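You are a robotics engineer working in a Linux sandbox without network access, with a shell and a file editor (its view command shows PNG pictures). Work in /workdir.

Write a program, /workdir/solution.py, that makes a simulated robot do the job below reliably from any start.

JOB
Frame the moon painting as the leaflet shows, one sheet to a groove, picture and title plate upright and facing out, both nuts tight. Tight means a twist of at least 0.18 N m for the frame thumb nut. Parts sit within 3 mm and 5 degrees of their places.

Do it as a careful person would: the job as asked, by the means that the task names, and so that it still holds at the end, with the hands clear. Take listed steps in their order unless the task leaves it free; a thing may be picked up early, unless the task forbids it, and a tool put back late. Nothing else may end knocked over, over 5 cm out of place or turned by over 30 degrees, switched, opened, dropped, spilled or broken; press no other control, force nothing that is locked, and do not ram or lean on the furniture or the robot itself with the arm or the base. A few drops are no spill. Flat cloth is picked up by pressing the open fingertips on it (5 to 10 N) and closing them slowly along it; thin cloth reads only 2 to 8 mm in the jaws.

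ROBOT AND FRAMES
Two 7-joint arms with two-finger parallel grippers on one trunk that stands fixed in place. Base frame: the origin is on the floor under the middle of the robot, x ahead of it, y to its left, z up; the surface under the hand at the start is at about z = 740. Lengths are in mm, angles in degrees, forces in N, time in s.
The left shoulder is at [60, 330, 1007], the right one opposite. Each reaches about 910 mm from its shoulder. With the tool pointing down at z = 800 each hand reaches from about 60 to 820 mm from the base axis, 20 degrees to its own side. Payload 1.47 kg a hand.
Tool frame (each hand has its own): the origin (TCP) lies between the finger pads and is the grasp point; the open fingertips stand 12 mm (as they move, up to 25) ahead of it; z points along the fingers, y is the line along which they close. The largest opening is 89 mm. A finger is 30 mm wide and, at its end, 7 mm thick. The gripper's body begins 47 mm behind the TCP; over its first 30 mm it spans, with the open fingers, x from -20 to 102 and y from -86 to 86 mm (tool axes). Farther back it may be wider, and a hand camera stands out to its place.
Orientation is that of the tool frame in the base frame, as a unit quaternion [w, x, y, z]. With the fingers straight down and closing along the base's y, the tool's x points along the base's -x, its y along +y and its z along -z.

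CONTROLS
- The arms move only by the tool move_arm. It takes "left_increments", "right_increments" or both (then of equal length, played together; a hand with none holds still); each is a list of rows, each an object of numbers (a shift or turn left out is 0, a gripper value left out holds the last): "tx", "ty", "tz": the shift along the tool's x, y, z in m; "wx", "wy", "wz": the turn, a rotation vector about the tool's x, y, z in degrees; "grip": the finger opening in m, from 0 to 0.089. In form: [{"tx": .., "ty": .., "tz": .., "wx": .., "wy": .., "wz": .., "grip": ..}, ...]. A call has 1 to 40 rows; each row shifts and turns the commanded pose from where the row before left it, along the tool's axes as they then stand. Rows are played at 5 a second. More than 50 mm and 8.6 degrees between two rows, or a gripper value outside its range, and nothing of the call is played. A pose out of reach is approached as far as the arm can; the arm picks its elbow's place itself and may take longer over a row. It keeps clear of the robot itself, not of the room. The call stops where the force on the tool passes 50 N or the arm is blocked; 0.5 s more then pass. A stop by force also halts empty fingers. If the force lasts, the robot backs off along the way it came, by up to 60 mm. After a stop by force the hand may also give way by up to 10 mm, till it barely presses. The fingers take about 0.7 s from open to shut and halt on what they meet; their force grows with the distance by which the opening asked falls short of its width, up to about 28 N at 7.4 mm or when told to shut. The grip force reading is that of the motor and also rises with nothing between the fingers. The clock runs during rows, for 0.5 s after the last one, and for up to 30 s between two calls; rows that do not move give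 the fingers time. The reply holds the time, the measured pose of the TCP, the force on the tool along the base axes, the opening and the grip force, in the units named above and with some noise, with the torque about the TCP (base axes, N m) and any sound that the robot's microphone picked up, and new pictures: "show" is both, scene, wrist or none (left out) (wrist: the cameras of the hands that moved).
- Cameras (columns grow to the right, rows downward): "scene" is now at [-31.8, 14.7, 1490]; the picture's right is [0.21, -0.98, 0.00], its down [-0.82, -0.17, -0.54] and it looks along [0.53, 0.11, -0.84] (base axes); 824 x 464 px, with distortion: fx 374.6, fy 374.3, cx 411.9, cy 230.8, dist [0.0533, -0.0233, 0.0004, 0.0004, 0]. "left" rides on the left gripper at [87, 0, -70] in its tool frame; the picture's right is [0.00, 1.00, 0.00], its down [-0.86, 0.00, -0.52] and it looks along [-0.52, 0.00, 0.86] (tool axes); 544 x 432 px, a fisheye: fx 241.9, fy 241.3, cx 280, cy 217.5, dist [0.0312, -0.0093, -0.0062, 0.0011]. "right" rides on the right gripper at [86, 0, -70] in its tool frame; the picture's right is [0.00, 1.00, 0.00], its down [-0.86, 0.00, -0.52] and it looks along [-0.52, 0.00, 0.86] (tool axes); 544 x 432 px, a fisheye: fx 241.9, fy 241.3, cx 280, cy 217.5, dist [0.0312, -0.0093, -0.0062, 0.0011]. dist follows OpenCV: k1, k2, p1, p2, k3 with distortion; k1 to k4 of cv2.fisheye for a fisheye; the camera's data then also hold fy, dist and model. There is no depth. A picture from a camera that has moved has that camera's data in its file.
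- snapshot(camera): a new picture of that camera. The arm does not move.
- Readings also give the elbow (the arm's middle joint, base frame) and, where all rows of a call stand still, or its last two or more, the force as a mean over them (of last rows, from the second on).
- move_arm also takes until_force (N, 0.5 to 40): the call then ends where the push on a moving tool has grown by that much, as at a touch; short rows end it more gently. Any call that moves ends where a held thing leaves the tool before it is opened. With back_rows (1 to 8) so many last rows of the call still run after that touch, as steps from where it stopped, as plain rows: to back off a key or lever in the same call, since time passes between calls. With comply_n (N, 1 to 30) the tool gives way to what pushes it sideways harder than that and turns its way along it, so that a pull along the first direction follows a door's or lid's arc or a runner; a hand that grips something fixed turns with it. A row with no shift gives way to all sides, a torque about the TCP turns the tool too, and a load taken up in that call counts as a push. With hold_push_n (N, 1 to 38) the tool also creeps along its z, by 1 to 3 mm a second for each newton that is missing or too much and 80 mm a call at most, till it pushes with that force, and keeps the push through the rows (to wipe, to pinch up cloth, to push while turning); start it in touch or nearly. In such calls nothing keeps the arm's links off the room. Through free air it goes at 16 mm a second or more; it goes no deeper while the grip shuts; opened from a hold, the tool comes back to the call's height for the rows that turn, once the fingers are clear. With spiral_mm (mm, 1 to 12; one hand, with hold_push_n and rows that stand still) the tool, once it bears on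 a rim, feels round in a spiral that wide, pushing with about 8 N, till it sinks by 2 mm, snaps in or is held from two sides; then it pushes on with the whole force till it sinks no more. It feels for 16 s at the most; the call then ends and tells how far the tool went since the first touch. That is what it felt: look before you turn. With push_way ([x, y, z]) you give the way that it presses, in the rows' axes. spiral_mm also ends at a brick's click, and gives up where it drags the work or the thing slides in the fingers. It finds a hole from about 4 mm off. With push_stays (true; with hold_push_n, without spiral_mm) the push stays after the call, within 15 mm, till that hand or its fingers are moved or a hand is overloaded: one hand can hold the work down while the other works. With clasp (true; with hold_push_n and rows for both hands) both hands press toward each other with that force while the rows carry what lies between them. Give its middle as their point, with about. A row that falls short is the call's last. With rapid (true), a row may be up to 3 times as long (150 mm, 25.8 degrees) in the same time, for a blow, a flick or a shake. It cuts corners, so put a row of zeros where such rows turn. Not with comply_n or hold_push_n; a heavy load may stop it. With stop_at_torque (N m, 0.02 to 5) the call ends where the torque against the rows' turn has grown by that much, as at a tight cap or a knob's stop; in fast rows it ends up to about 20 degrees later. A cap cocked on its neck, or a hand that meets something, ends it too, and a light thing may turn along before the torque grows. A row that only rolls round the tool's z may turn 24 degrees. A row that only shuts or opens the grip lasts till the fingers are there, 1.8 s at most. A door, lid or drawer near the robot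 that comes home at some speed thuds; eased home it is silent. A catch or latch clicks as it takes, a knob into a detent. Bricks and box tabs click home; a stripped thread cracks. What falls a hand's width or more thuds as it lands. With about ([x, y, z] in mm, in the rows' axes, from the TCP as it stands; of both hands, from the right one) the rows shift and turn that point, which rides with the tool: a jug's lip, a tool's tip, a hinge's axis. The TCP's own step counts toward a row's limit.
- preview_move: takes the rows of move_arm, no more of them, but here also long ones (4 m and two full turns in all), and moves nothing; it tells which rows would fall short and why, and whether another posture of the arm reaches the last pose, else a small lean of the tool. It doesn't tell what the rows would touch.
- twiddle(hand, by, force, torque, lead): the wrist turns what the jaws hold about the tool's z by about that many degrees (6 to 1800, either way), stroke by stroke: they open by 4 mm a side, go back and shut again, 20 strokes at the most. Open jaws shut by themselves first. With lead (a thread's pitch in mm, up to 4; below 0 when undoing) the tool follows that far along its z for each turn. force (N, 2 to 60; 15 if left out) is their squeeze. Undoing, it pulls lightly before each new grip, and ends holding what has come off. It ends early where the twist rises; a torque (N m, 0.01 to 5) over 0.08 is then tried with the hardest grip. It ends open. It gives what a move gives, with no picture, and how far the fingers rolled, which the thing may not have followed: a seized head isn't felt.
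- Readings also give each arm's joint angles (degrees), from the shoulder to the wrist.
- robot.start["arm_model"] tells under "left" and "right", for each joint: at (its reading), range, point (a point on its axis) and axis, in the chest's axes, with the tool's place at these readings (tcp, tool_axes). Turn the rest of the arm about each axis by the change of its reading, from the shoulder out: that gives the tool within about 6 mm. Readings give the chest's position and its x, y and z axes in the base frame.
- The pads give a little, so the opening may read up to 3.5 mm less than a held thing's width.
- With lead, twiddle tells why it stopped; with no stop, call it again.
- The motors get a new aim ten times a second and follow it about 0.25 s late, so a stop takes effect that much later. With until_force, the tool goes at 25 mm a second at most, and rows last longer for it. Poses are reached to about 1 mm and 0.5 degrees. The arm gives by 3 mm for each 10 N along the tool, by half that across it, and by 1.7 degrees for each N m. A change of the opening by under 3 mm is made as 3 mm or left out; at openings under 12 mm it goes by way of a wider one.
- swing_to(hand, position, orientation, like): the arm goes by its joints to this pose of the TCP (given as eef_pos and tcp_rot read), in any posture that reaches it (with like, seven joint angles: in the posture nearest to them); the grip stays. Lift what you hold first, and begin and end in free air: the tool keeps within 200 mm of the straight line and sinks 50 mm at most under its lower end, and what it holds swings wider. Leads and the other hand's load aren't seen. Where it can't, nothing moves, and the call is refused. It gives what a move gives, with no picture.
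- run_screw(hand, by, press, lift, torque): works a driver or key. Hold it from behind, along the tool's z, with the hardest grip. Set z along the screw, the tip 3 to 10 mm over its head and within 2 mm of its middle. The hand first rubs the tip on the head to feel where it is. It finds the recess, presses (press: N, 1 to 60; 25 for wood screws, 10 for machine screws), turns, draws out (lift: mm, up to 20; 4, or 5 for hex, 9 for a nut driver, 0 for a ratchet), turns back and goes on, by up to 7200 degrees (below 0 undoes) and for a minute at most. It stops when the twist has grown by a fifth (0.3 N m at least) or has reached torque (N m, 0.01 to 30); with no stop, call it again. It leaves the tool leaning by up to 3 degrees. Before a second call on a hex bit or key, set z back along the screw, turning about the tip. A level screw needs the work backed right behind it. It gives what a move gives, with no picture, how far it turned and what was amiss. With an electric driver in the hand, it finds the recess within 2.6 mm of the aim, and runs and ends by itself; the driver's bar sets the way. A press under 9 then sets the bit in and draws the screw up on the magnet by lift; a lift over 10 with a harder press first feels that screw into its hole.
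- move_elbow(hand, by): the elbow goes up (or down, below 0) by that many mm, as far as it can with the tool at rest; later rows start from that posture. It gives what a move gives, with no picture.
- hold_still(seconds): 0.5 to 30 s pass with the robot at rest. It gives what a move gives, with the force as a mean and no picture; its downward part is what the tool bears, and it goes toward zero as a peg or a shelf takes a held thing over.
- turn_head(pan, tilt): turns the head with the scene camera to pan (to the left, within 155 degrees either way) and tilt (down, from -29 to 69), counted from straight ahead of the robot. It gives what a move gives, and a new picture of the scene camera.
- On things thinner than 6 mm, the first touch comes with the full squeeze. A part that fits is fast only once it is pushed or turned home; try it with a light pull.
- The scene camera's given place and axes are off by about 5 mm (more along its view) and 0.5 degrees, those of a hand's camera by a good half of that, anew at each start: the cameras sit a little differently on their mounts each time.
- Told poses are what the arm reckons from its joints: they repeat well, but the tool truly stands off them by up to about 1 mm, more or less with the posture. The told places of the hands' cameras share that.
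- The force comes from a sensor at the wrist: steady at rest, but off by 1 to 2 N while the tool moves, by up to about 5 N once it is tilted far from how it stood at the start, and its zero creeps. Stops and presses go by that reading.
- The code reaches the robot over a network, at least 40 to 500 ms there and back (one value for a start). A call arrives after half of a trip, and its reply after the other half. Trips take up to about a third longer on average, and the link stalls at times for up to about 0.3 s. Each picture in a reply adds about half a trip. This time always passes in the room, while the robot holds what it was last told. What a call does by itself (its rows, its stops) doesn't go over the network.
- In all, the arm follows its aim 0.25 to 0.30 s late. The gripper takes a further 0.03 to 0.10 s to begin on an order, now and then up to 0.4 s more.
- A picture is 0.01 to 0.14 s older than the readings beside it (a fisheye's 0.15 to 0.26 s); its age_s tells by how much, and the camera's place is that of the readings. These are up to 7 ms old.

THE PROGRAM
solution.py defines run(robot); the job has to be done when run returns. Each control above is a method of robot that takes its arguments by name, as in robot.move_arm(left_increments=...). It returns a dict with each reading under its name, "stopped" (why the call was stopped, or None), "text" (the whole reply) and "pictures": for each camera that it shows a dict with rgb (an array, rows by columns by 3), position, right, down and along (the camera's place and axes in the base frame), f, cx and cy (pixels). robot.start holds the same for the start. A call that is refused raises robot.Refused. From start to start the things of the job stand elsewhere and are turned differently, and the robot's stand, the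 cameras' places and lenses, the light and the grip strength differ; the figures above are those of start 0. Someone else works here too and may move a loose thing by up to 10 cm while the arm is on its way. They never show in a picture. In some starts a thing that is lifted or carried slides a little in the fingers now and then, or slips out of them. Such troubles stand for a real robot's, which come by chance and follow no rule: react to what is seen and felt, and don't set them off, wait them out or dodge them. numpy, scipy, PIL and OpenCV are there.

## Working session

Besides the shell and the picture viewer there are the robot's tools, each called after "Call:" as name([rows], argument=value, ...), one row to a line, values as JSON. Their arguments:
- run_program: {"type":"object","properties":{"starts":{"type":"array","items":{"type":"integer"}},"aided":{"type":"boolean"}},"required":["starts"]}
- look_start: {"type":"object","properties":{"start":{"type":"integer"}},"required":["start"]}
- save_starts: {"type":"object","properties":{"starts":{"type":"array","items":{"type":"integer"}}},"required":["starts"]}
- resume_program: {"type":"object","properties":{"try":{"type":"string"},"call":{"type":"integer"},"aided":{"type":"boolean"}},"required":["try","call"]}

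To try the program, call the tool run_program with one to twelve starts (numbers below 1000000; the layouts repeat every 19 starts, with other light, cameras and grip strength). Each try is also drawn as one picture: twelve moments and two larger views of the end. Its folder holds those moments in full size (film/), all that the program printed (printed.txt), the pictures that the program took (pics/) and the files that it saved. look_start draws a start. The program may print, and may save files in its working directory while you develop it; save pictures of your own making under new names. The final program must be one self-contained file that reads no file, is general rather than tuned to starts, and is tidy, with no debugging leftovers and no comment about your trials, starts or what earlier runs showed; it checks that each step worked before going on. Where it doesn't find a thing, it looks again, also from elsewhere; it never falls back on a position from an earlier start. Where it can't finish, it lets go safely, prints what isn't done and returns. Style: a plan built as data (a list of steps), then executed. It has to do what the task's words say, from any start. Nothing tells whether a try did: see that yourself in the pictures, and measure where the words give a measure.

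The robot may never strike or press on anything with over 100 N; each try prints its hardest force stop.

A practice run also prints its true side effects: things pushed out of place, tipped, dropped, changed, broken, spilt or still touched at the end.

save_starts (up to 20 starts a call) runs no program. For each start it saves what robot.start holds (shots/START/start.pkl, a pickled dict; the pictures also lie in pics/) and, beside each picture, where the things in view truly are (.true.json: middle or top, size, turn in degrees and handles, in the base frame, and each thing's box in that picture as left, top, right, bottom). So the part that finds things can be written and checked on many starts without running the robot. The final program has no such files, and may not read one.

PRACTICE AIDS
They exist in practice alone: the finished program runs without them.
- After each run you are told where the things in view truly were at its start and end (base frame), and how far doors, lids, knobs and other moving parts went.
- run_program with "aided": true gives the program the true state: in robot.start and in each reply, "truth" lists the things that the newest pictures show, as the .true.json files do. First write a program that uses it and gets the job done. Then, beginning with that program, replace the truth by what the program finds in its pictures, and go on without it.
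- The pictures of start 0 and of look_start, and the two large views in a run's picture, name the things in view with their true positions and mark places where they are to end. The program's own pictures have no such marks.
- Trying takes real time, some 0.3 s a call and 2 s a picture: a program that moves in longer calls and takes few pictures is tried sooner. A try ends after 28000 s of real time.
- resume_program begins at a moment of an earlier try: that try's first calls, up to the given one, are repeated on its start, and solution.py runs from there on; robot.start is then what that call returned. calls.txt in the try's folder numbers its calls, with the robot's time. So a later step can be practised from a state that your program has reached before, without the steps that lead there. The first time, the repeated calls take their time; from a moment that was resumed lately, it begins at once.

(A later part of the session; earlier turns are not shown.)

View /workdir/pics/a.png

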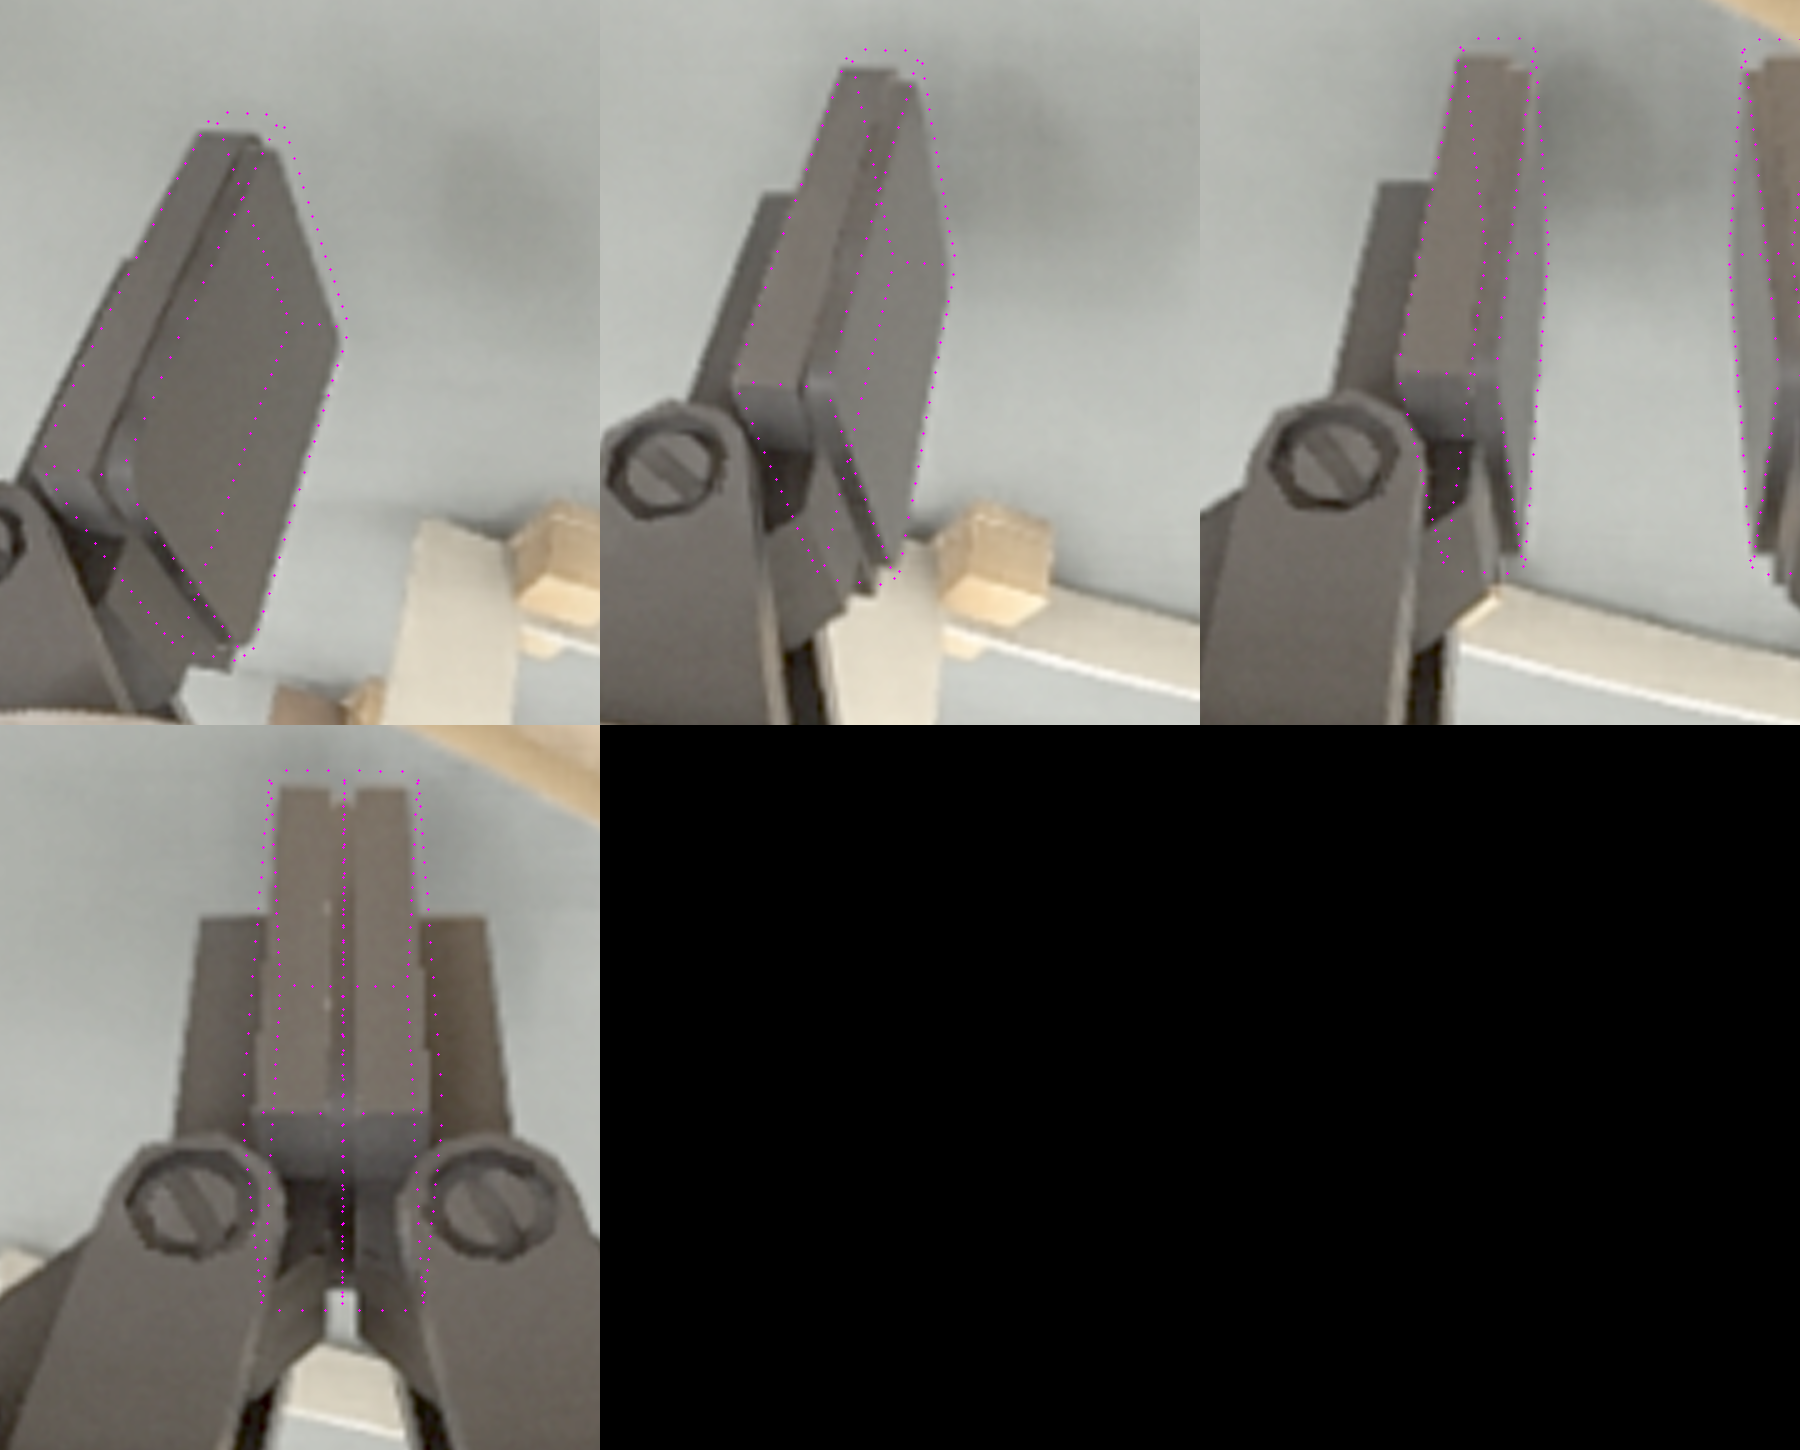

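View /workdir/pics/b.png

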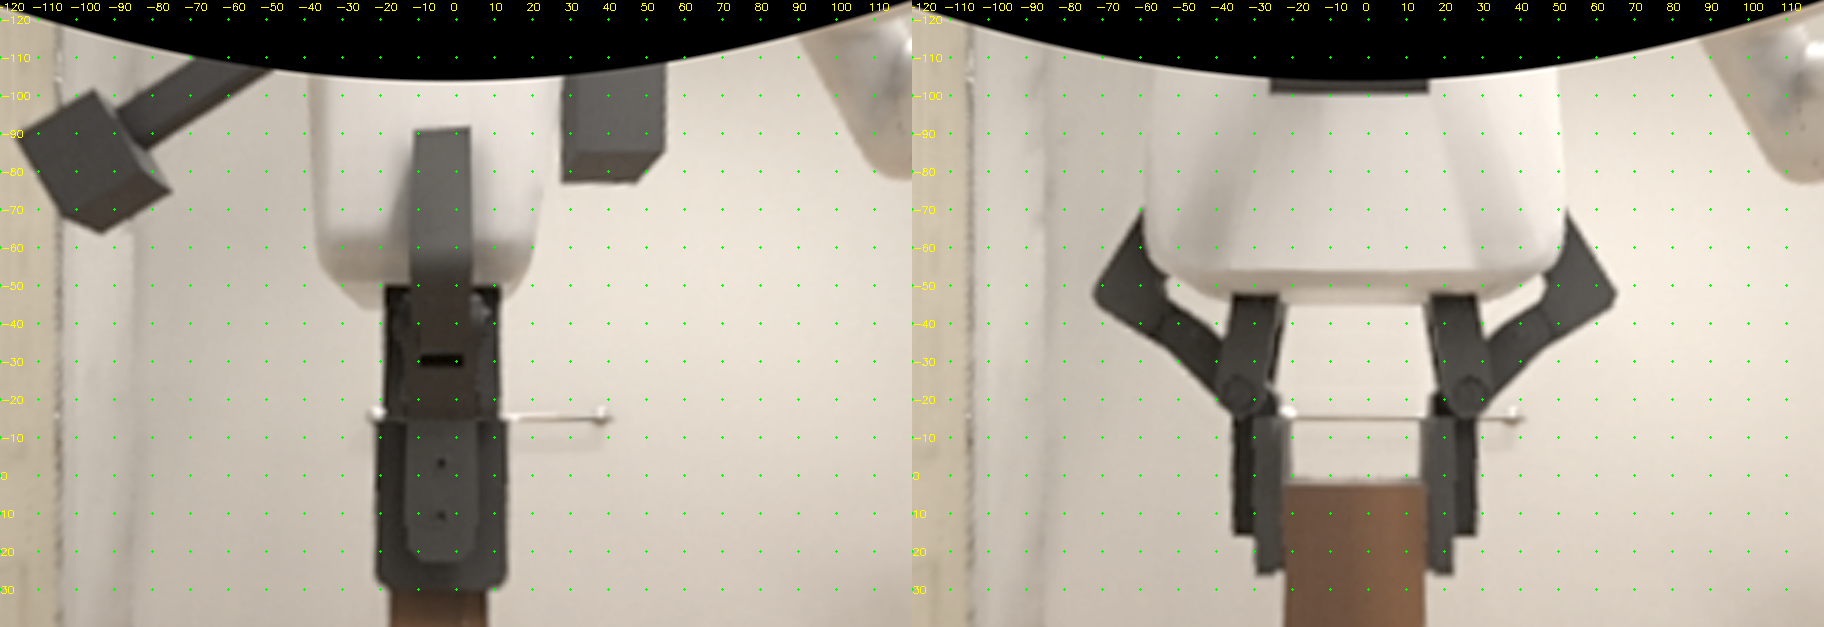

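```bash
cd /workdir && ls && wc -l src/* dev/*.py && cat src/00_head.py src/10_geometry.py src/20_things.py src/25_gripper.py
```

```text
__pycache__
dev
lay.py
pics
runs
shots
solution.py
src
start0
    9 src/00_head.py
  122 src/10_geometry.py
   94 src/20_things.py
   18 src/25_gripper.py
  145 src/30_vision.py
  148 src/50_hand.py
   36 dev/cal1.py
   30 dev/cal2.py
   75 dev/dv.py
   25 dev/e1.py
   34 dev/e2.py
   23 dev/e3.py
   21 dev/e4.py
   17 dev/fing.py
   37 dev/geo.py
   60 dev/lib0.py
   17 dev/mont.py
   25 dev/x_survey.py
  936 total
"""Frame the moon painting as the leaflet shows."""

import itertools

import cv2
import numpy as np
from scipy import ndimage
from scipy.spatial.transform import Rotation

# ---------------------------------------------------------------- geometry
# Lengths are in mm and angles in degrees. A pose is a 4 x 4 matrix.

X, Y, Z = np.eye(3)


def vec(*values):
    return np.array(values, float)


def unit(v):
    return v / (np.linalg.norm(v, axis=-1, keepdims=True) + 1e-12)


def pose(axes=None, origin=(0, 0, 0)):
    T = np.eye(4)
    if axes is not None:
        T[:3, :3] = axes
    T[:3, 3] = origin
    return T


def shift(x=0.0, y=0.0, z=0.0):
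    return pose(None, (x, y, z))


def turn(axis, degrees):
    return pose(cv2.Rodrigues(np.radians(degrees) * np.asarray(axis, float))[0])


def nudge(step):
    """The pose that shifts by step[:3] and turns by the rotation vector step[3:]."""
    return pose(cv2.Rodrigues(np.radians(np.asarray(step[3:6], float)))[0], step[:3])


def inverse(T):
    return pose(T[:3, :3].T, -T[:3, :3].T @ T[:3, 3])


def place(T, points):
    return np.asarray(points, float) @ T[:3, :3].T + T[:3, 3]


def turn_vector(axes):
    return Rotation.from_matrix(axes[:3, :3]).as_rotvec(degrees=True)


def distance(S, T):
    return float(np.linalg.norm(S[:3, 3] - T[:3, 3]))


def angle(S, T):
    return float(np.linalg.norm(turn_vector(S[:3, :3].T @ T[:3, :3])))


def wrap(degrees):
    return (degrees + 180) % 360 - 180


def heading(v):
    return float(np.degrees(np.arctan2(v[1], v[0])))


def tilt(T):
    return float(np.degrees(np.arccos(np.clip(T[2, 2], -1, 1))))


def level(x, y, z, yaw):
    return shift(x, y, z) @ turn(Z, yaw)


def levelled(T, z=None):
    return level(T[0, 3], T[1, 3], T[2, 3] if z is None else z, heading(T[:3, 0]))


def raised(T, height):
    return shift(z=height) @ T


def grid(*axes):
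    return np.stack(np.meshgrid(*axes, indexing='ij'), -1).astype(float)


class Box:
    """A cuboid from low to high in the frame T."""

    def __init__(self, low, high, T=None):
        self.low, self.high = np.minimum(low, high).astype(float), np.maximum(low, high).astype(float)
        self.T = np.eye(4) if T is None else T

    def at(self, T):
        return Box(self.low, self.high, T @ self.T)

    def grown(self, margin):
        return Box(self.low - margin, self.high + margin, self.T)

    def local(self, points):
        return (points - self.T[:3, 3]) @ self.T[:3, :3]

    def gap(self, points):
        """Distance of each point from the box, below zero inside it."""
        q = self.local(points)
        d = np.maximum(self.low - q, q - self.high)
        return np.linalg.norm(np.maximum(d, 0), axis=-1) + np.minimum(d.max(-1), 0)

    def hides(self, eye, points, slack=1.5):
        """Whether the box lies between the eye and each point."""
        start = self.local(eye)
        ray = self.local(points) - start
        ray = np.where(np.abs(ray) < 1e-9, 1e-9, ray)
        a, b = (self.low - start) / ray, (self.high - start) / ray
        enter, leave = np.minimum(a, b).max(-1), np.maximum(a, b).min(-1)
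        return (enter < leave) & (leave > 0) & (enter < 1 - slack / np.linalg.norm(ray, axis=-1))

    def skin(self, spacing):
        """Points all over the box's faces."""
        counts = np.maximum(2, np.ceil((self.high - self.low) / spacing).astype(int) + 1)
        points = grid(*[np.linspace(a, b, n) for a, b, n in zip(self.low, self.high, counts)]).reshape(-1, 3)
        outer = (np.isclose(points, self.low) | np.isclose(points, self.high)).any(1)
        return place(self.T, points[outer])


# ---------------------------------------------------------------- the things of the job
# The board's frame lies in the middle of its top, x away from the robot and z up. The foot's frame
# lies under its middle, with the same axes. The other parts have theirs in their middles.

BOARD = Box((-160, -400, -12), (160, 400, 0))
FOOT = Box((-45, -110, 0), (45, 110, 22))
FOOT_ON_BOARD = shift(30)
FRAME_X = 8.0                       # the frame's middle plane, on the foot
ROD_Y, ROD_TOP, ROD_RADIUS = 85.0, 153.0, 2.5
POCKET_Y, POCKET_FLOOR = 83.0, 16.0
SLOT_X, SLOT_FLOOR = -32.5, 14.0
SIDE = Box((-12.5, -18, -56), (12.5, 18, 56))       # grooves toward +x, their mouths at +z
SIDE_HOLE_X, HOLE_RADIUS = -2.0, 3.5
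GROOVES = (9.75, 3.25, -3.25, -9.75)                # from the back of the frame to its front
SIDE_TOP = POCKET_FLOOR + 112
SHEET = Box((-1, -74, -52.5), (1, 74, 52.5))
RAIL = Box((-20, -98, -7), (20, 98, 7))
PLATE = Box((-1, -30, -11), (1, 30, 11))
NUT_RADIUS, NUT_HEIGHT = 13.0, 14.0
NUT = Box((-13, -13, -7), (13, 13, 7))
STAND_FLOOR = 4.0
STANDS = {'backing board': (60, 290), 'moon painting': (-45, -290), 'window mount': (-45, 290),
          'acrylic pane': (60, -290), 'title plate': (-115, -190)}
PEGS = ((105, 170), (105, -170))


class Edges:
    """Points on the edges of a thing, with the edge's direction and the normals of its two faces.

    A point with two normals counts where it lies on the outline, one with a single normal (a rim,
    a mark) wherever its face is seen.
    """

    def __init__(self, rows=()):
        self.rows = np.vstack([np.zeros((0, 12)), *rows])

    def __add__(self, other):
        return Edges([self.rows, other.rows])

    def at(self, T):
        rows = (self.rows.reshape(-1, 3) @ T[:3, :3].T).reshape(-1, 12)
        rows[:, :3] += T[:3, 3]
        return Edges([rows])

    def where(self, test):
        return Edges([self.rows[test(self.rows[:, :3])]])

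    def seen_from(self, eye):
        points, along, first, second = np.split(self.rows, 4, axis=1)
        sight = unit(eye - points)
        a, b = (first * sight).sum(1), (second * sight).sum(1)
        keep = np.where(second.any(1), (a > 0) != (b > 0), a > 0.2)
        return points[keep], along[keep]


def line(start, end, spacing, first, second=(0, 0, 0), trim=1.5):
    start, end = np.asarray(start, float), np.asarray(end, float)
    length = np.linalg.norm(end - start)
    steps = np.linspace(trim, length - trim, max(2, int(length / spacing))) / length
    rest = np.tile(np.r_[unit(end - start), first, second], (len(steps), 1))
    return Edges([np.c_[start + steps[:, None] * (end - start), rest]])


def rim(x, y, z, half_x, half_y, spacing):
    corners = [vec(x + a * half_x, y + b * half_y, z) for a, b in ((-1, -1), (1, -1), (1, 1), (-1, 1))]
    return sum((line(corners[i - 1], corners[i], spacing, Z) for i in range(4)), Edges())


def circle(centre, radius, count, normal=Z, outline=False):
    """A circle round the z axis: a mark on a face, or with outline the edge of a cylinder's end."""
    angles = np.linspace(0, 2 * np.pi, count, endpoint=False)
    out = np.c_[np.cos(angles), np.sin(angles), 0 * angles]
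    return Edges([np.c_[centre + radius * out, np.cross(Z, out), np.tile(normal, (count, 1)), out * outline]])


def box_edges(box, spacing):
    edges, ends = Edges(), (box.low, box.high)
    for i in range(3):
        j, k = (i + 1) % 3, (i + 2) % 3
        if box.high[i] - box.low[i] < 4:
            continue
        for a, b in itertools.product((0, 1), repeat=2):
            start, end = box.low.copy(), box.high.copy()
            start[j] = end[j] = ends[a][j]
            start[k] = end[k] = ends[b][k]
            edges += line(start, end, spacing, np.eye(3)[j] * (2 * a - 1), np.eye(3)[k] * (2 * b - 1))
    return edges.at(box.T)


BOARD_EDGES = rim(0, 0, 0, 160, 400, 12)
FOOT_EDGES = (box_edges(FOOT, 4) + rim(SLOT_X, 0, 22, 1.75, 31.25, 4).where(lambda p: np.abs(p[:, 1]) < 31))
POCKET_EDGES = {side: rim(FRAME_X, side * POCKET_Y, 22, 19, 13.5, 4) for side in (1, -1)}


# ---------------------------------------------------------------- the gripper

def tip_reach(opening):
    """How far the fingertips stand ahead of the TCP."""
    return float(np.interp(opening, (0, 20, 36, 50, 70, 89), (24.1, 25.1, 24.6, 22.9, 18.6, 12.3)))


def finger_boxes(opening):
    """Boxes round both fingers and their links, in the tool's frame."""
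    half, tip = opening / 2, tip_reach(opening)
    boxes = []
    for side in (1, -1):
        boxes.append(Box((-16, side * (half - 0.5), tip - 45), (16, side * (half + 9), tip + 0.5)))
        boxes.append(Box((-11, side * half, tip - 50), (11, side * (half + 16), tip - 5)))
        boxes.append(Box((-17, side * min(half, 20), -50), (17, side * (half + 24), tip - 38)))
    return boxes
```

```bash
cd /workdir && cat src/30_vision.py src/50_hand.py
```

```text
# ---------------------------------------------------------------- pictures and the edge fit

class View:
    """A picture with its camera. For a hand's camera, tool is the hand's pose and mount the camera's on it."""

    def __init__(self, picture, mount=None, opening=None):
        self.picture = picture
        axes = np.array([picture['right'], picture['down'], picture['along']], float).T
        self.told = pose(Rotation.from_matrix(axes).as_matrix(), picture['position'])
        self.mount, self.opening = mount, opening
        self.tool = None if mount is None else self.told @ inverse(mount.told)
        self.rgb = np.ascontiguousarray(picture['rgb'], np.uint8)
        self.lab = cv2.cvtColor(self.rgb.astype(np.float32) / 255, cv2.COLOR_RGB2Lab)
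        self.valid = self.clear_pixels()
        self.blockers = [] if mount is None else [box.at(self.tool) for box in finger_boxes(opening)]

    @property
    def camera(self):
        return self.told if self.mount is None else self.told @ self.mount.error

    @property
    def eye(self):
        return self.camera[:3, 3]

    def clear_pixels(self):
        """The pixels that show the room: inside the lens's circle and not on the gripper's body."""
        height, width = self.rgb.shape[:2]
        v, u = np.mgrid[:height, :width]
        clear = (u > 2) & (v > 2) & (u < width - 3) & (v < height - 3)
        if self.mount is not None:
            clear &= np.hypot(u - self.picture['cx'], v - self.picture['cy']) < 1.08 * self.picture['f']
            clear &= v < self.picture['cy'] + 0.58 * self.picture['f']
        return clear.astype(np.uint8)

    def pixels(self, q):
        """Where points given in the camera's frame lie in the picture."""
        p, k = self.picture, self.picture['dist']
        if p['model'] == 'fisheye':
            r = np.hypot(q[..., 0], q[..., 1]) + 1e-9
            theta = np.minimum(np.arctan2(r, q[..., 2]), 1.45)
            t = theta * theta
            scale = theta * (1 + t * (k[0] + t * (k[1] + t * (k[2] + t * k[3])))) / r
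            x, y = q[..., 0] * scale, q[..., 1] * scale
        else:
            depth = np.maximum(q[..., 2], 1.0)
            a, b = np.clip(q[..., 0] / depth, -1.6, 1.6), np.clip(q[..., 1] / depth, -1.2, 1.2)
            t = a * a + b * b
            scale = 1 + t * (k[0] + t * (k[1] + t * k[4]))
            x = a * scale + 2 * k[2] * a * b + k[3] * (t + 2 * a * a)
            y = b * scale + k[2] * (t + 2 * b * b) + 2 * k[3] * a * b
        return np.stack([p['f'] * x + p['cx'], p['fy'] * y + p['cy']], -1)

    def project(self, points):
        return self.pixels(place(inverse(self.camera), points))

    def shows(self, points, blockers=()):
        """Which of the points lie in plain view."""
        seen = sample(self.valid, self.project(points), cv2.INTER_NEAREST) > 0
        for box in (*self.blockers, *blockers):
            seen &= ~box.hides(self.eye, points)
        return seen


class Mount:
    """Where a hand's camera is told to sit on the tool, and by how much it is found to be off."""

    def __init__(self, tool, picture):
        self.told = inverse(tool) @ View(picture).told
        self.error = np.eye(4)


def sample(image, pixels, method=cv2.INTER_LINEAR):
    """The image's values at any array of pixel positions, zero outside it."""
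    shape, width = pixels.shape[:-1], 1024
    flat = pixels.reshape(-1, 2).astype(np.float32)
    padded = np.vstack([flat, np.zeros((width - len(flat) % width, 2), np.float32)])
    values = cv2.remap(image, padded.reshape(-1, width, 2), None, method)
    return values.reshape(-1, *image.shape[2:])[:len(flat)].reshape(shape + image.shape[2:])


class Term:
    """Edges to be matched in one view. where(x) is the thing's pose in the camera's frame for the unknowns x."""

    def __init__(self, view, edges, where, blockers=(), weight=1.0, colour=(1.0, 2.0, 1.5), least=1.0):
        self.view, self.edges, self.where, self.blockers = view, edges, where, blockers
        self.weight, self.colour, self.least = weight, np.float32(colour), least
        self.points = self.normals = self.found = self.strength = None

    def match(self, x, reach):
        """Look for the picture's edge across each model edge, up to reach pixels away."""
        view, T = self.view, self.where(x)
        points, along = self.edges.seen_from(inverse(T)[:3, 3])
        keep = view.shows(place(view.camera @ T, points), self.blockers)
        self.points, along = points[keep], along[keep]
        centres = view.pixels(place(T, self.points))
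        along = unit(view.pixels(place(T, self.points + 0.2 * along)) - centres)
        self.normals = along[:, ::-1] * (1, -1)
        steps = np.arange(-reach - 1.0, reach + 1.01, 0.5)
        spots = centres[:, None] + steps[:, None] * self.normals[:, None]
        profile = sum(sample(view.lab, spots + d * along[:, None]) for d in (-1.5, -0.5, 0.5, 1.5)) / 4
        slope = np.linalg.norm((profile[:, 3:] - profile[:, :-3]) * self.colour, axis=2) / 1.5
        slope = np.concatenate([slope[:, :1], (slope[:, 1:] + slope[:, :-1]) / 2, slope[:, -1:]], 1)
        steps = steps[1:-1]
        peak = (slope[:, 1:-1] >= slope[:, :-2]) & (slope[:, 1:-1] > slope[:, 2:])
        merit = peak * np.minimum(slope[:, 1:-1], 8 + 0.2 * slope[:, 1:-1]) / (1 + (steps[1:-1] / reach) ** 2)
        best, rows = merit.argmax(1) + 1, np.arange(len(centres))
        before, at, after = (slope[rows, best + d] for d in (-1, 0, 1))
        offset = steps[best] + 0.25 * np.clip((before - after) / np.minimum(before - 2 * at + after, -1e-6), -1, 1)
        self.found = centres + offset[:, None] * self.normals
        self.strength = np.clip((at - self.least) / (3 * self.least), 0, 1) * (merit.max(1, initial=0) > 0)

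    def misses(self, x):
        return ((self.view.pixels(place(self.where(x), self.points)) - self.found) * self.normals).sum(1)


class Fit:
    """The unknowns x that lay the terms' edges on those of the pictures. spread is their likely size."""

    def __init__(self, terms, spread, reaches=(8, 5, 3, 2, 2)):
        spread = np.asarray(spread, float)
        self.terms, self.x = terms, np.zeros(len(spread))
        for reach in reaches:
            for term in terms:
                term.match(self.x, reach)
            slopes = np.vstack([self.slopes(term) for term in terms])
            trust = np.concatenate([term.strength * term.weight for term in terms])
            misses, start = np.concatenate([term.misses(self.x) for term in terms]), self.x
            for scale in (0.6 * reach, 0.35 * reach, 0.25 * reach, 0.25 * reach):
                weights = trust / (1 + ((misses + slopes @ (self.x - start)) / scale) ** 2) ** 2 / (1 + scale) ** 2
                normal = slopes.T @ (slopes * weights[:, None]) + np.diag(spread ** -2.0)
                self.x = start - np.linalg.solve(normal, slopes.T @ (weights * misses) + start / spread ** 2)
        self.doubt = np.sqrt(np.diag(np.linalg.inv(normal)))
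        self.hits = [term.strength * (np.abs(term.misses(self.x)) < 0.9) for term in terms]
        self.count = sum(len(hits) for hits in self.hits)
        self.support = float(sum(hits.sum() for hits in self.hits) / max(self.count, 1))

    def slopes(self, term):
        base, T = term.misses(self.x), term.where(self.x)
        slopes = np.zeros((len(base), len(self.x)))
        for i, step in enumerate(np.eye(len(self.x)) * 0.01):
            if not np.array_equal(term.where(self.x + step), T):
                slopes[:, i] = (term.misses(self.x + step) - base) / 0.01
        return slopes


# ---------------------------------------------------------------- moving a hand

DOWN = turn(Y, 180)                 # fingers down, the hand's camera toward the robot


class Trouble(Exception):
    """A step did not go as planned."""


class Slipped(Trouble):
    """The held thing has left the fingers."""


def pointing_down(x, y, z, yaw):
    return level(x, y, z, yaw) @ DOWN


def lean_and_twist(T):
    """A tool's orientation as a twist about the vertical, followed by a lean (a rotation vector)."""
    axis = np.cross(-Z, T[:3, 2])
    lean = unit(axis) * np.degrees(np.arctan2(np.linalg.norm(axis), -T[2, 2]))
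    return lean, heading((nudge(np.r_[0, 0, 0, -lean]) @ T @ DOWN)[:3, 0])


def between(S, T, extra_twist=0.0, step=45.0, swing=8.0):
    """Poses along the straight way from S to T, the last being T."""
    (lean0, twist0), (lean1, twist1) = lean_and_twist(S), lean_and_twist(T)
    twist = wrap(twist1 - twist0) + extra_twist
    count = int(max(distance(S, T) / step, (abs(twist) + np.linalg.norm(lean1 - lean0)) / swing)) + 1
    return [nudge(np.r_[S[:3, 3] + s * (T[:3, 3] - S[:3, 3]), lean0 + s * (lean1 - lean0)])
            @ turn(Z, twist0 + s * twist) @ DOWN for s in np.arange(1, count + 1) / count]


def rows_through(start, poses):
    rows = []
    for T in poses:
        step = inverse(start) @ T
        values = np.r_[step[:3, 3] / 1000, turn_vector(step)]
        rows.append({key: float(value) for key, value in zip(('tx', 'ty', 'tz', 'wx', 'wy', 'wz'), values)})
        start = T
    return rows


class Hand:
    """One arm: its readings, the pose it was last told to hold (aim), and its camera."""

    ARM_LENGTH, WRIST_BEHIND, WRIST_OFFSET = 649.0, 247.0, 76.0

    def __init__(self, robot, name):
        self.robot, self.name, self.reply = robot, name, robot.start
        self.sign = 1 if name == 'left' else -1
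        self.aim = self.pose
        self.mount = Mount(self.aim, robot.start['pictures'][name])
        chest = np.array(robot.start['chest position'])
        self.shoulder = chest + robot.start['arm_model'][name]['point'][0]

    def reading(self, key):
        return np.array(self.reply[f'{self.name}_{key}'], float)

    @property
    def pose(self):
        w, x, y, z = self.reading('tcp_rot')
        return pose(Rotation.from_quat([x, y, z, w]).as_matrix(), self.reading('eef_pos'))

    @property
    def opening(self):
        return float(self.reading('opening'))

    @property
    def force(self):
        return self.reading('contact_force')

    def look(self):
        self.play([{}])
        return View(self.robot.snapshot(camera=self.name)['pictures'][self.name], self.mount, self.opening)

    def spare_reach(self, T):
        """By how much the arm is longer than it needs to be for this pose."""
        to_wrist = T[:3, 3] - self.WRIST_BEHIND * T[:3, 2] - self.shoulder
        across = unit(to_wrist - (to_wrist @ T[:3, 2]) * T[:3, 2])
        return self.ARM_LENGTH - float(np.linalg.norm(to_wrist - self.WRIST_OFFSET * across))

    def roll(self, T):
        """About where the last joint stands at this pose, from -180 to 180."""
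        return (self.sign * (lean_and_twist(T)[1] - heading(T[:3, 3] - self.shoulder))) % 360 - 180

    def windings(self, S, T, roll):
        """The whole turns to add on the way from S to T, with the last joint at roll; the likeliest first."""
        swing = wrap(heading(T[:3, 3] - self.shoulder) - heading(S[:3, 3] - self.shoulder))
        twist = wrap(lean_and_twist(T)[1] - lean_and_twist(S)[1])
        ends = {extra: roll + self.sign * (twist + extra - swing) for extra in (0, 360, -360)}
        return sorted((extra for extra in ends if abs(ends[extra]) < 215), key=lambda extra: abs(ends[extra]))

    def reaches(self, poses):
        """Whether the robot says that it can pass through these poses from where it is."""
        if len(poses) > 40:
            poses = [poses[i] for i in np.linspace(0, len(poses) - 1, 40).round().astype(int)]
        try:
            reply = self.robot.preview_move(**{f'{self.name}_increments': rows_through(self.aim, poses)})
        except self.robot.Refused:
            return False
        return 'fall short' not in reply['text']

    def play(self, rows, **options):
        """One call of move_arm. Gives why it stopped, if it did."""
        self.reply = self.robot.move_arm(**{f'{self.name}_increments': rows}, **options)
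        stopped = self.reply['stopped']
        if stopped and 'as much as was asked' not in stopped:
            self.aim = self.pose
            raise (Slipped if 'left the tool' in stopped else Trouble)(f'{self.name} hand {stopped}')
        return stopped

    def follow(self, poses, opening=None, **options):
        """Pass through the poses. True if a touch (until_force) ended the move."""
        for first in range(0, len(poses), 40):
            part, start = poses[first:first + 40], self.aim
            rows = rows_through(start, part)
            if opening is not None:
                rows[0]['grip'] = opening / 1000
            if self.play(rows, **options):
                nearest = min(part, key=lambda T: distance(T, self.pose))
                way = unit(part[-1][:3, 3] - start[:3, 3])
                self.aim = shift(*(way * (way @ (self.pose[:3, 3] - nearest[:3, 3])))) @ nearest
                return True
            self.aim = part[-1]
            self.resync()
        return False

    def resync(self):
        """Keep the reckoned aim from drifting off the one that the robot holds."""
        off = inverse(self.aim) @ self.pose
        if np.linalg.norm(off[:3, 3]) > 5 or angle(self.aim, self.pose) > 3:
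            self.aim = self.pose
            raise Trouble(f'{self.name} hand fell short of its pose')
        if np.linalg.norm(self.force) < 2.5:
            self.aim = self.aim @ nudge(0.3 * np.r_[off[:3, 3], turn_vector(off)])

    def move(self, T, step=45.0, opening=None, **options):
        return self.follow(between(self.aim, T, 0, step), opening, **options)

    def touch(self, T, force, step=2.0):
        """Go toward T until something pushes back with the force. True if it did."""
        return self.move(T, step, until_force=force)

    def grip(self, opening):
        self.play([{'grip': opening / 1000}, {}])
```

```bash
cd /workdir && cat dev/build.sh dev/dv.py dev/x_survey.py dev/cal2.py dev/mont.py lay.py
```

```text
#!/bin/bash
# build.sh [extra files]: concatenate the sources into solution.py
cd /workdir; cat src/*.py "$@" > solution.py; python3 -m py_compile solution.py && wc -l solution.py
import sys,glob,json,pickle,os
src=''.join(open(f).read() for f in sorted(glob.glob('/workdir/src/*.py')))
exec(compile(src,'src','exec'))
np.set_printoptions(precision=2,suppress=True,linewidth=170)
def loadpic(png):
    d=json.load(open(png.replace('.png','.json')));d['rgb']=cv2.imread(png)[:,:,::-1].copy();return d
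def qpose(r,h):
    q=r[h+'_tcp_rot'];return pose(Rotation.from_quat([q[1],q[2],q[3],q[0]]).as_matrix(),r[h+'_eef_pos'])
def tile(ims,cols):
    H=max(i.shape[0] for i in ims);W=max(i.shape[1] for i in ims)
    rows=(len(ims)+cols-1)//cols
    M=np.zeros((rows*H,cols*W,3),np.uint8)
    for k,i in enumerate(ims):
        if i.ndim==2: i=np.dstack([i]*3)
        M[k//cols*H:k//cols*H+i.shape[0],k%cols*W:k%cols*W+i.shape[1]]=i
    return M
def draw(view,terms=(),x=None,sc=2,crop=None,pts=None):
    im=cv2.resize(view.rgb[:,:,::-1],None,fx=sc,fy=sc,interpolation=cv2.INTER_CUBIC)
    for t in terms:
        if t.view is not view: continue
        px=view.pixels(place(t.where(x),t.points));m=t.misses(x)
        for p,mm,s in zip(px,m,t.strength):
            c=(0,255,0) if abs(mm)<0.9 and s>0.3 else (0,0,255)
            cv2.circle(im,tuple(int(round(a)) for a in (p+0.5)*sc-0.5),1 if sc>1.5 else 0,c,-1)
    if pts is not None:
        for p in view.project(pts): cv2.circle(im,tuple(int(round(a)) for a in (p+0.5)*sc-0.5),1 if sc>1.5 else 0,(255,0,255),-1)
    if crop: im=im[int(crop[1]*sc):int(crop[3]*sc),int(crop[0]*sc):int(crop[2]*sc)]
    return im
def ortho(view,T,ur,vr,sc=10,gr=5,gamma=0.7):
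    U,V=np.meshgrid(np.arange(ur[0],ur[1],1/sc),np.arange(vr[0],vr[1],1/sc))
    m=view.project(place(T,np.stack([U,V,0*U],-1))).astype(np.float32)
    im=cv2.remap(view.rgb,m[...,0],m[...,1],cv2.INTER_CUBIC)[:,:,::-1].copy()
    im=(255*(im/255.)**gamma).astype(np.uint8)
    if gr:
        for a in np.arange(np.ceil(ur[0]/gr)*gr,ur[1],gr):
            for b in np.arange(np.ceil(vr[0]/gr)*gr,vr[1],gr):
                cv2.circle(im,(int(round((a-ur[0])*sc)),int(round((b-vr[0])*sc))),1,(0,255,0),-1)
            cv2.putText(im,'%d'%a,(int((a-ur[0])*sc)-6,10),0,0.35,(0,255,255),1)
        for b in np.arange(np.ceil(vr[0]/gr)*gr,vr[1],gr): cv2.putText(im,'%d'%b,(0,int((b-vr[0])*sc)+4),0,0.35,(0,255,255),1)
    return im
def load_survey(d):
    S=pickle.load(open(d+'/survey.pkl','rb'))
    Ms={}
    for h,T in S['mounts'].items():
        m=Mount.__new__(Mount);m.told=T;m.error=np.eye(4);Ms[h]=m
    V=[View(p,Ms.get(h),o) for h,p,o in S['views']]
    return V,Ms,S['truth']
def tpose(t,dy=90): return level(*t['centre'],t['yaw']+dy)
def named(tr,n): return [t for t in tr if t['name']==n]
def P4(a): return level(a[0],a[1],a[2],a[3])
def edge_offsets(terms,x,minn=20,tol=1.8):
    import collections
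    acc=collections.defaultdict(list)
    for t in terms:
        m=t.misses(x);T=t.where(x);base=t.view.pixels(place(T,t.points))
        D=np.stack([((t.view.pixels(place(T,t.points+0.1*e))-base)*t.normals).sum(1)/0.1 for e in np.eye(3)],1)
        for p,mm,dd,s in zip(t.points,m,D,t.strength):
            ax=np.abs(dd).argmin() if np.abs(dd).min()<0.02 else None
            i=np.abs(t.edges.rows[:,:3]-p).sum(1).argmin(); ax=np.abs(t.edges.rows[i,3:6]).argmax()
            if s>.5 and abs(mm)<tol: acc[(getattr(t,'tag',''),'xyz'[ax],tuple(float(round(v,2)) for v in np.delete(p,ax)))].append(np.r_[np.delete(dd,ax),-mm])
    for k in sorted(acc):
        a=np.array(acc[k])
        if len(a)<minn: continue
        w=np.ones(len(a))
        for it in range(5):
            N=a[:,:2].T@(a[:,:2]*w[:,None])+0.3*np.eye(2);s=np.linalg.solve(N,a[:,:2].T@(w*a[:,2]));r=a[:,:2]@s-a[:,2];w=1/(1+(r/0.5)**2)
        print(k,len(a),'->',np.array(k[2])+s,'+-',0.4*np.sqrt(np.diag(np.linalg.inv(N))),'rms %.2f'%np.median(np.abs(r)))
def layout(s):
    th={}
    for c in ['scene','left','right']:
        for t in json.load(open(f'/workdir/shots/{s%19}/pics/000_{c}.true.json'))['things']: th[(t['name'],tuple(t['centre']))]=t
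    return list(th.values())
_ls=load_survey
def load_survey(d):
    V,Ms,_=_ls(d);return V,Ms,layout(int(d.split('start')[1]))
import pickle
def travel(h,T,opening=None):
    roll=h.reading('joint angles')[6]
    for extra in h.windings(h.aim,T,roll):
        way=between(h.aim,T,extra)
        if h.reaches(way):
            h.follow(way,opening); print(h.name,T[:3,3].round(),round(lean_and_twist(T)[1]),'spare %.0f roll %.0f'%(h.spare_reach(T),h.roll(T)),h.reading('joint angles')); return True
    print('unreachable',h.name,T[:3,3].round(),round(lean_and_twist(T)[1]),'spare %.0f roll %.0f'%(h.spare_reach(T),h.roll(T))); return False
def run(robot):
    L,R=Hand(robot,'left'),Hand(robot,'right')
    b=[t for t in robot.start['truth'] if t['name']=='picture frame board'][0]
    B=level(b['centre'][0],b['centre'][1],752,b['yaw']+90)
    out=[]
    def shot(h):
        v=h.look(); out.append((h.name,v.picture,h.opening))
    travel(R,pointing_down(300,-430,1100,0)); travel(L,pointing_down(300,560,1100,60))
    r=robot.turn_head(pan=heading(B[:3,3]),tilt=52); out.append(('scene',r['pictures']['scene'],None)); truth=r['truth']
    for x,y,z,yaw,o in ((-20,230,270,45,89),(130,140,290,20,89),(-60,60,250,0,60),(30,-20,230,90,30),(-90,0,250,180,89),(110,-60,290,0,89)):
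        if travel(L,B@pointing_down(x,y,z,yaw),o): shot(L)
    travel(L,pointing_down(300,560,1100,60))
    for x,y,z,yaw,o in ((-20,-260,270,0,89),(110,-200,290,0,60),(0,-120,230,-90,30),(-90,-120,250,-180,89)):
        if travel(R,B@pointing_down(x,y,z,yaw),o): shot(R)
    travel(R,pointing_down(300,-430,1100,0))
    r=robot.snapshot(camera='scene')
    pickle.dump(dict(views=out,mounts={h.name:h.mount.told for h in (L,R)},truth=r['truth']),open('survey.pkl','wb'))
from dv import *
def blockers(tr,B):
    out=[SIDE.at(tpose(t,0)).grown(3) for t in named(tr,'grooved frame side')]
    out+=[Box((-8,-76,0),(8,76,111)).at(B@shift(*STANDS[n])) for n in list(STANDS)[:3]]
    return out
def calib(d,edges):
    V,Ms,tr=load_survey(d);V=[v for v in V if v.mount]
    B0=levelled(tpose(named(tr,'picture frame board')[0]),752);F0=B0@FOOT_ON_BOARD
    blk=blockers(tr,B0);terms=[]
    for i,v in enumerate(V):
        k=0 if v.mount is Ms['left'] else 6
        cam=lambda x,v=v,i=i,k=k: inverse(shift(*x[19+3*i:22+3*i])@v.told@nudge(x[k:k+6]))
        terms.append(Term(v,BOARD_EDGES,lambda x,c=cam:c(x)@B0@P4(x[12:16]),blk+[FOOT.at(F0)]));terms[-1].tag='board'
        terms.append(Term(v,edges,lambda x,c=cam:c(x)@F0@P4([x[16],x[17],x[14],x[18]]),blk));terms[-1].tag='foot'
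    f=Fit(terms,[3,3,3,.4,.4,.4]*2+[5,5,3,1,5,5,1]+[0.4]*3*len(V),(8,5,3,2,2,2))
    print(d,'%.2f'%f.support,f.x[:6],f.x[6:12],f.x[12:16],f.x[16:19]);print('   doubt',f.doubt[:19])
    Ms['left'].error=nudge(f.x[:6]);Ms['right'].error=nudge(f.x[6:12])
    return V,Ms,tr,B0@P4(f.x[12:16]),F0@P4([f.x[16],f.x[17],f.x[14],f.x[18]]),terms,f.x
def freeze(terms,x):
    out=[]
    for t in terms:
        T=t.where(x);t.where=lambda x,T=T:T;out.append(t)
    return out
if __name__=='__main__':
    H=float(sys.argv[1])
    E=box_edges(Box((-45,-110,0),(45,110,H)),4)+rim(SLOT_X,0,H,1.75,31.25,4)+rim(8,83,H,19,13.5,4)+rim(8,-83,H,19,13.5,4)
    allt=[]
    for s in (0,5,11):
        r=calib('runs/007_start%d'%s,E);allt+=freeze(r[5],r[6])
    edge_offsets(allt,None)
import sys,cv2,numpy as np
# mont.py out scale cols [rot] files...
out=sys.argv[1];sc=float(sys.argv[2]);cols=int(sys.argv[3]);fs=sys.argv[4:]
rot=False
if fs[0]=='rot': rot=True;fs=fs[1:]
ims=[]
for f in fs:
    im=cv2.imread(f)
    if rot and 'scene' not in f: im=im[::-1,::-1].copy()
    im=cv2.resize(im,None,fx=sc,fy=sc,interpolation=cv2.INTER_CUBIC if sc>1 else cv2.INTER_AREA)
    cv2.putText(im,'/'.join(f.split('/')[-3:]).replace('pics/','').replace('.png',''),(4,16),0,0.5,(0,255,255),1)
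    ims.append(im)
H=max(i.shape[0] for i in ims);W=max(i.shape[1] for i in ims)
rows=(len(ims)+cols-1)//cols
M=np.zeros((rows*H,cols*W,3),np.uint8)
for k,i in enumerate(ims): M[k//cols*H:k//cols*H+i.shape[0],k%cols*W:k%cols*W+i.shape[1]]=i
cv2.imwrite(out,M)
import json,pickle,numpy as np,sys
for s in range(19):
    th={}
    for c in ['scene','left','right']:
        for t in json.load(open(f'shots/{s}/pics/000_{c}.true.json'))['things']:
            th[(t['name'],tuple(t['centre']))]=t
    th=list(th.values())
    b=[t for t in th if t['name']=='picture frame board'][0]
    d=pickle.load(open(f'shots/{s}/start.pkl','rb'))
    print('---',s,'board',b['centre'],b['yaw'],b['size'],b['foot_top_z'],'L',d['left_eef_pos'],'R',d['right_eef_pos'],d['head pan, tilt'],d['chest position'])
    a=np.radians(b['yaw']+90);R=np.array([[np.cos(a),np.sin(a)],[-np.sin(a),np.cos(a)]])
    for t in th:
        if t is b: continue
        p=R@(np.array(t['centre'][:2])-b['centre'][:2])
        print('   %-22s %7.1f %7.1f z %6.1f yaw %5.0f tilt %3.0f'%(t['name'],p[0],p[1],t['centre'][2],(t['yaw']-b['yaw']+180)%360-180,t['tilt']),t['size'],t['foot_top_z'],{k:v for k,v in t.items() if k not in('name','centre','size','yaw','tilt','foot_top_z','box')} or '')
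```

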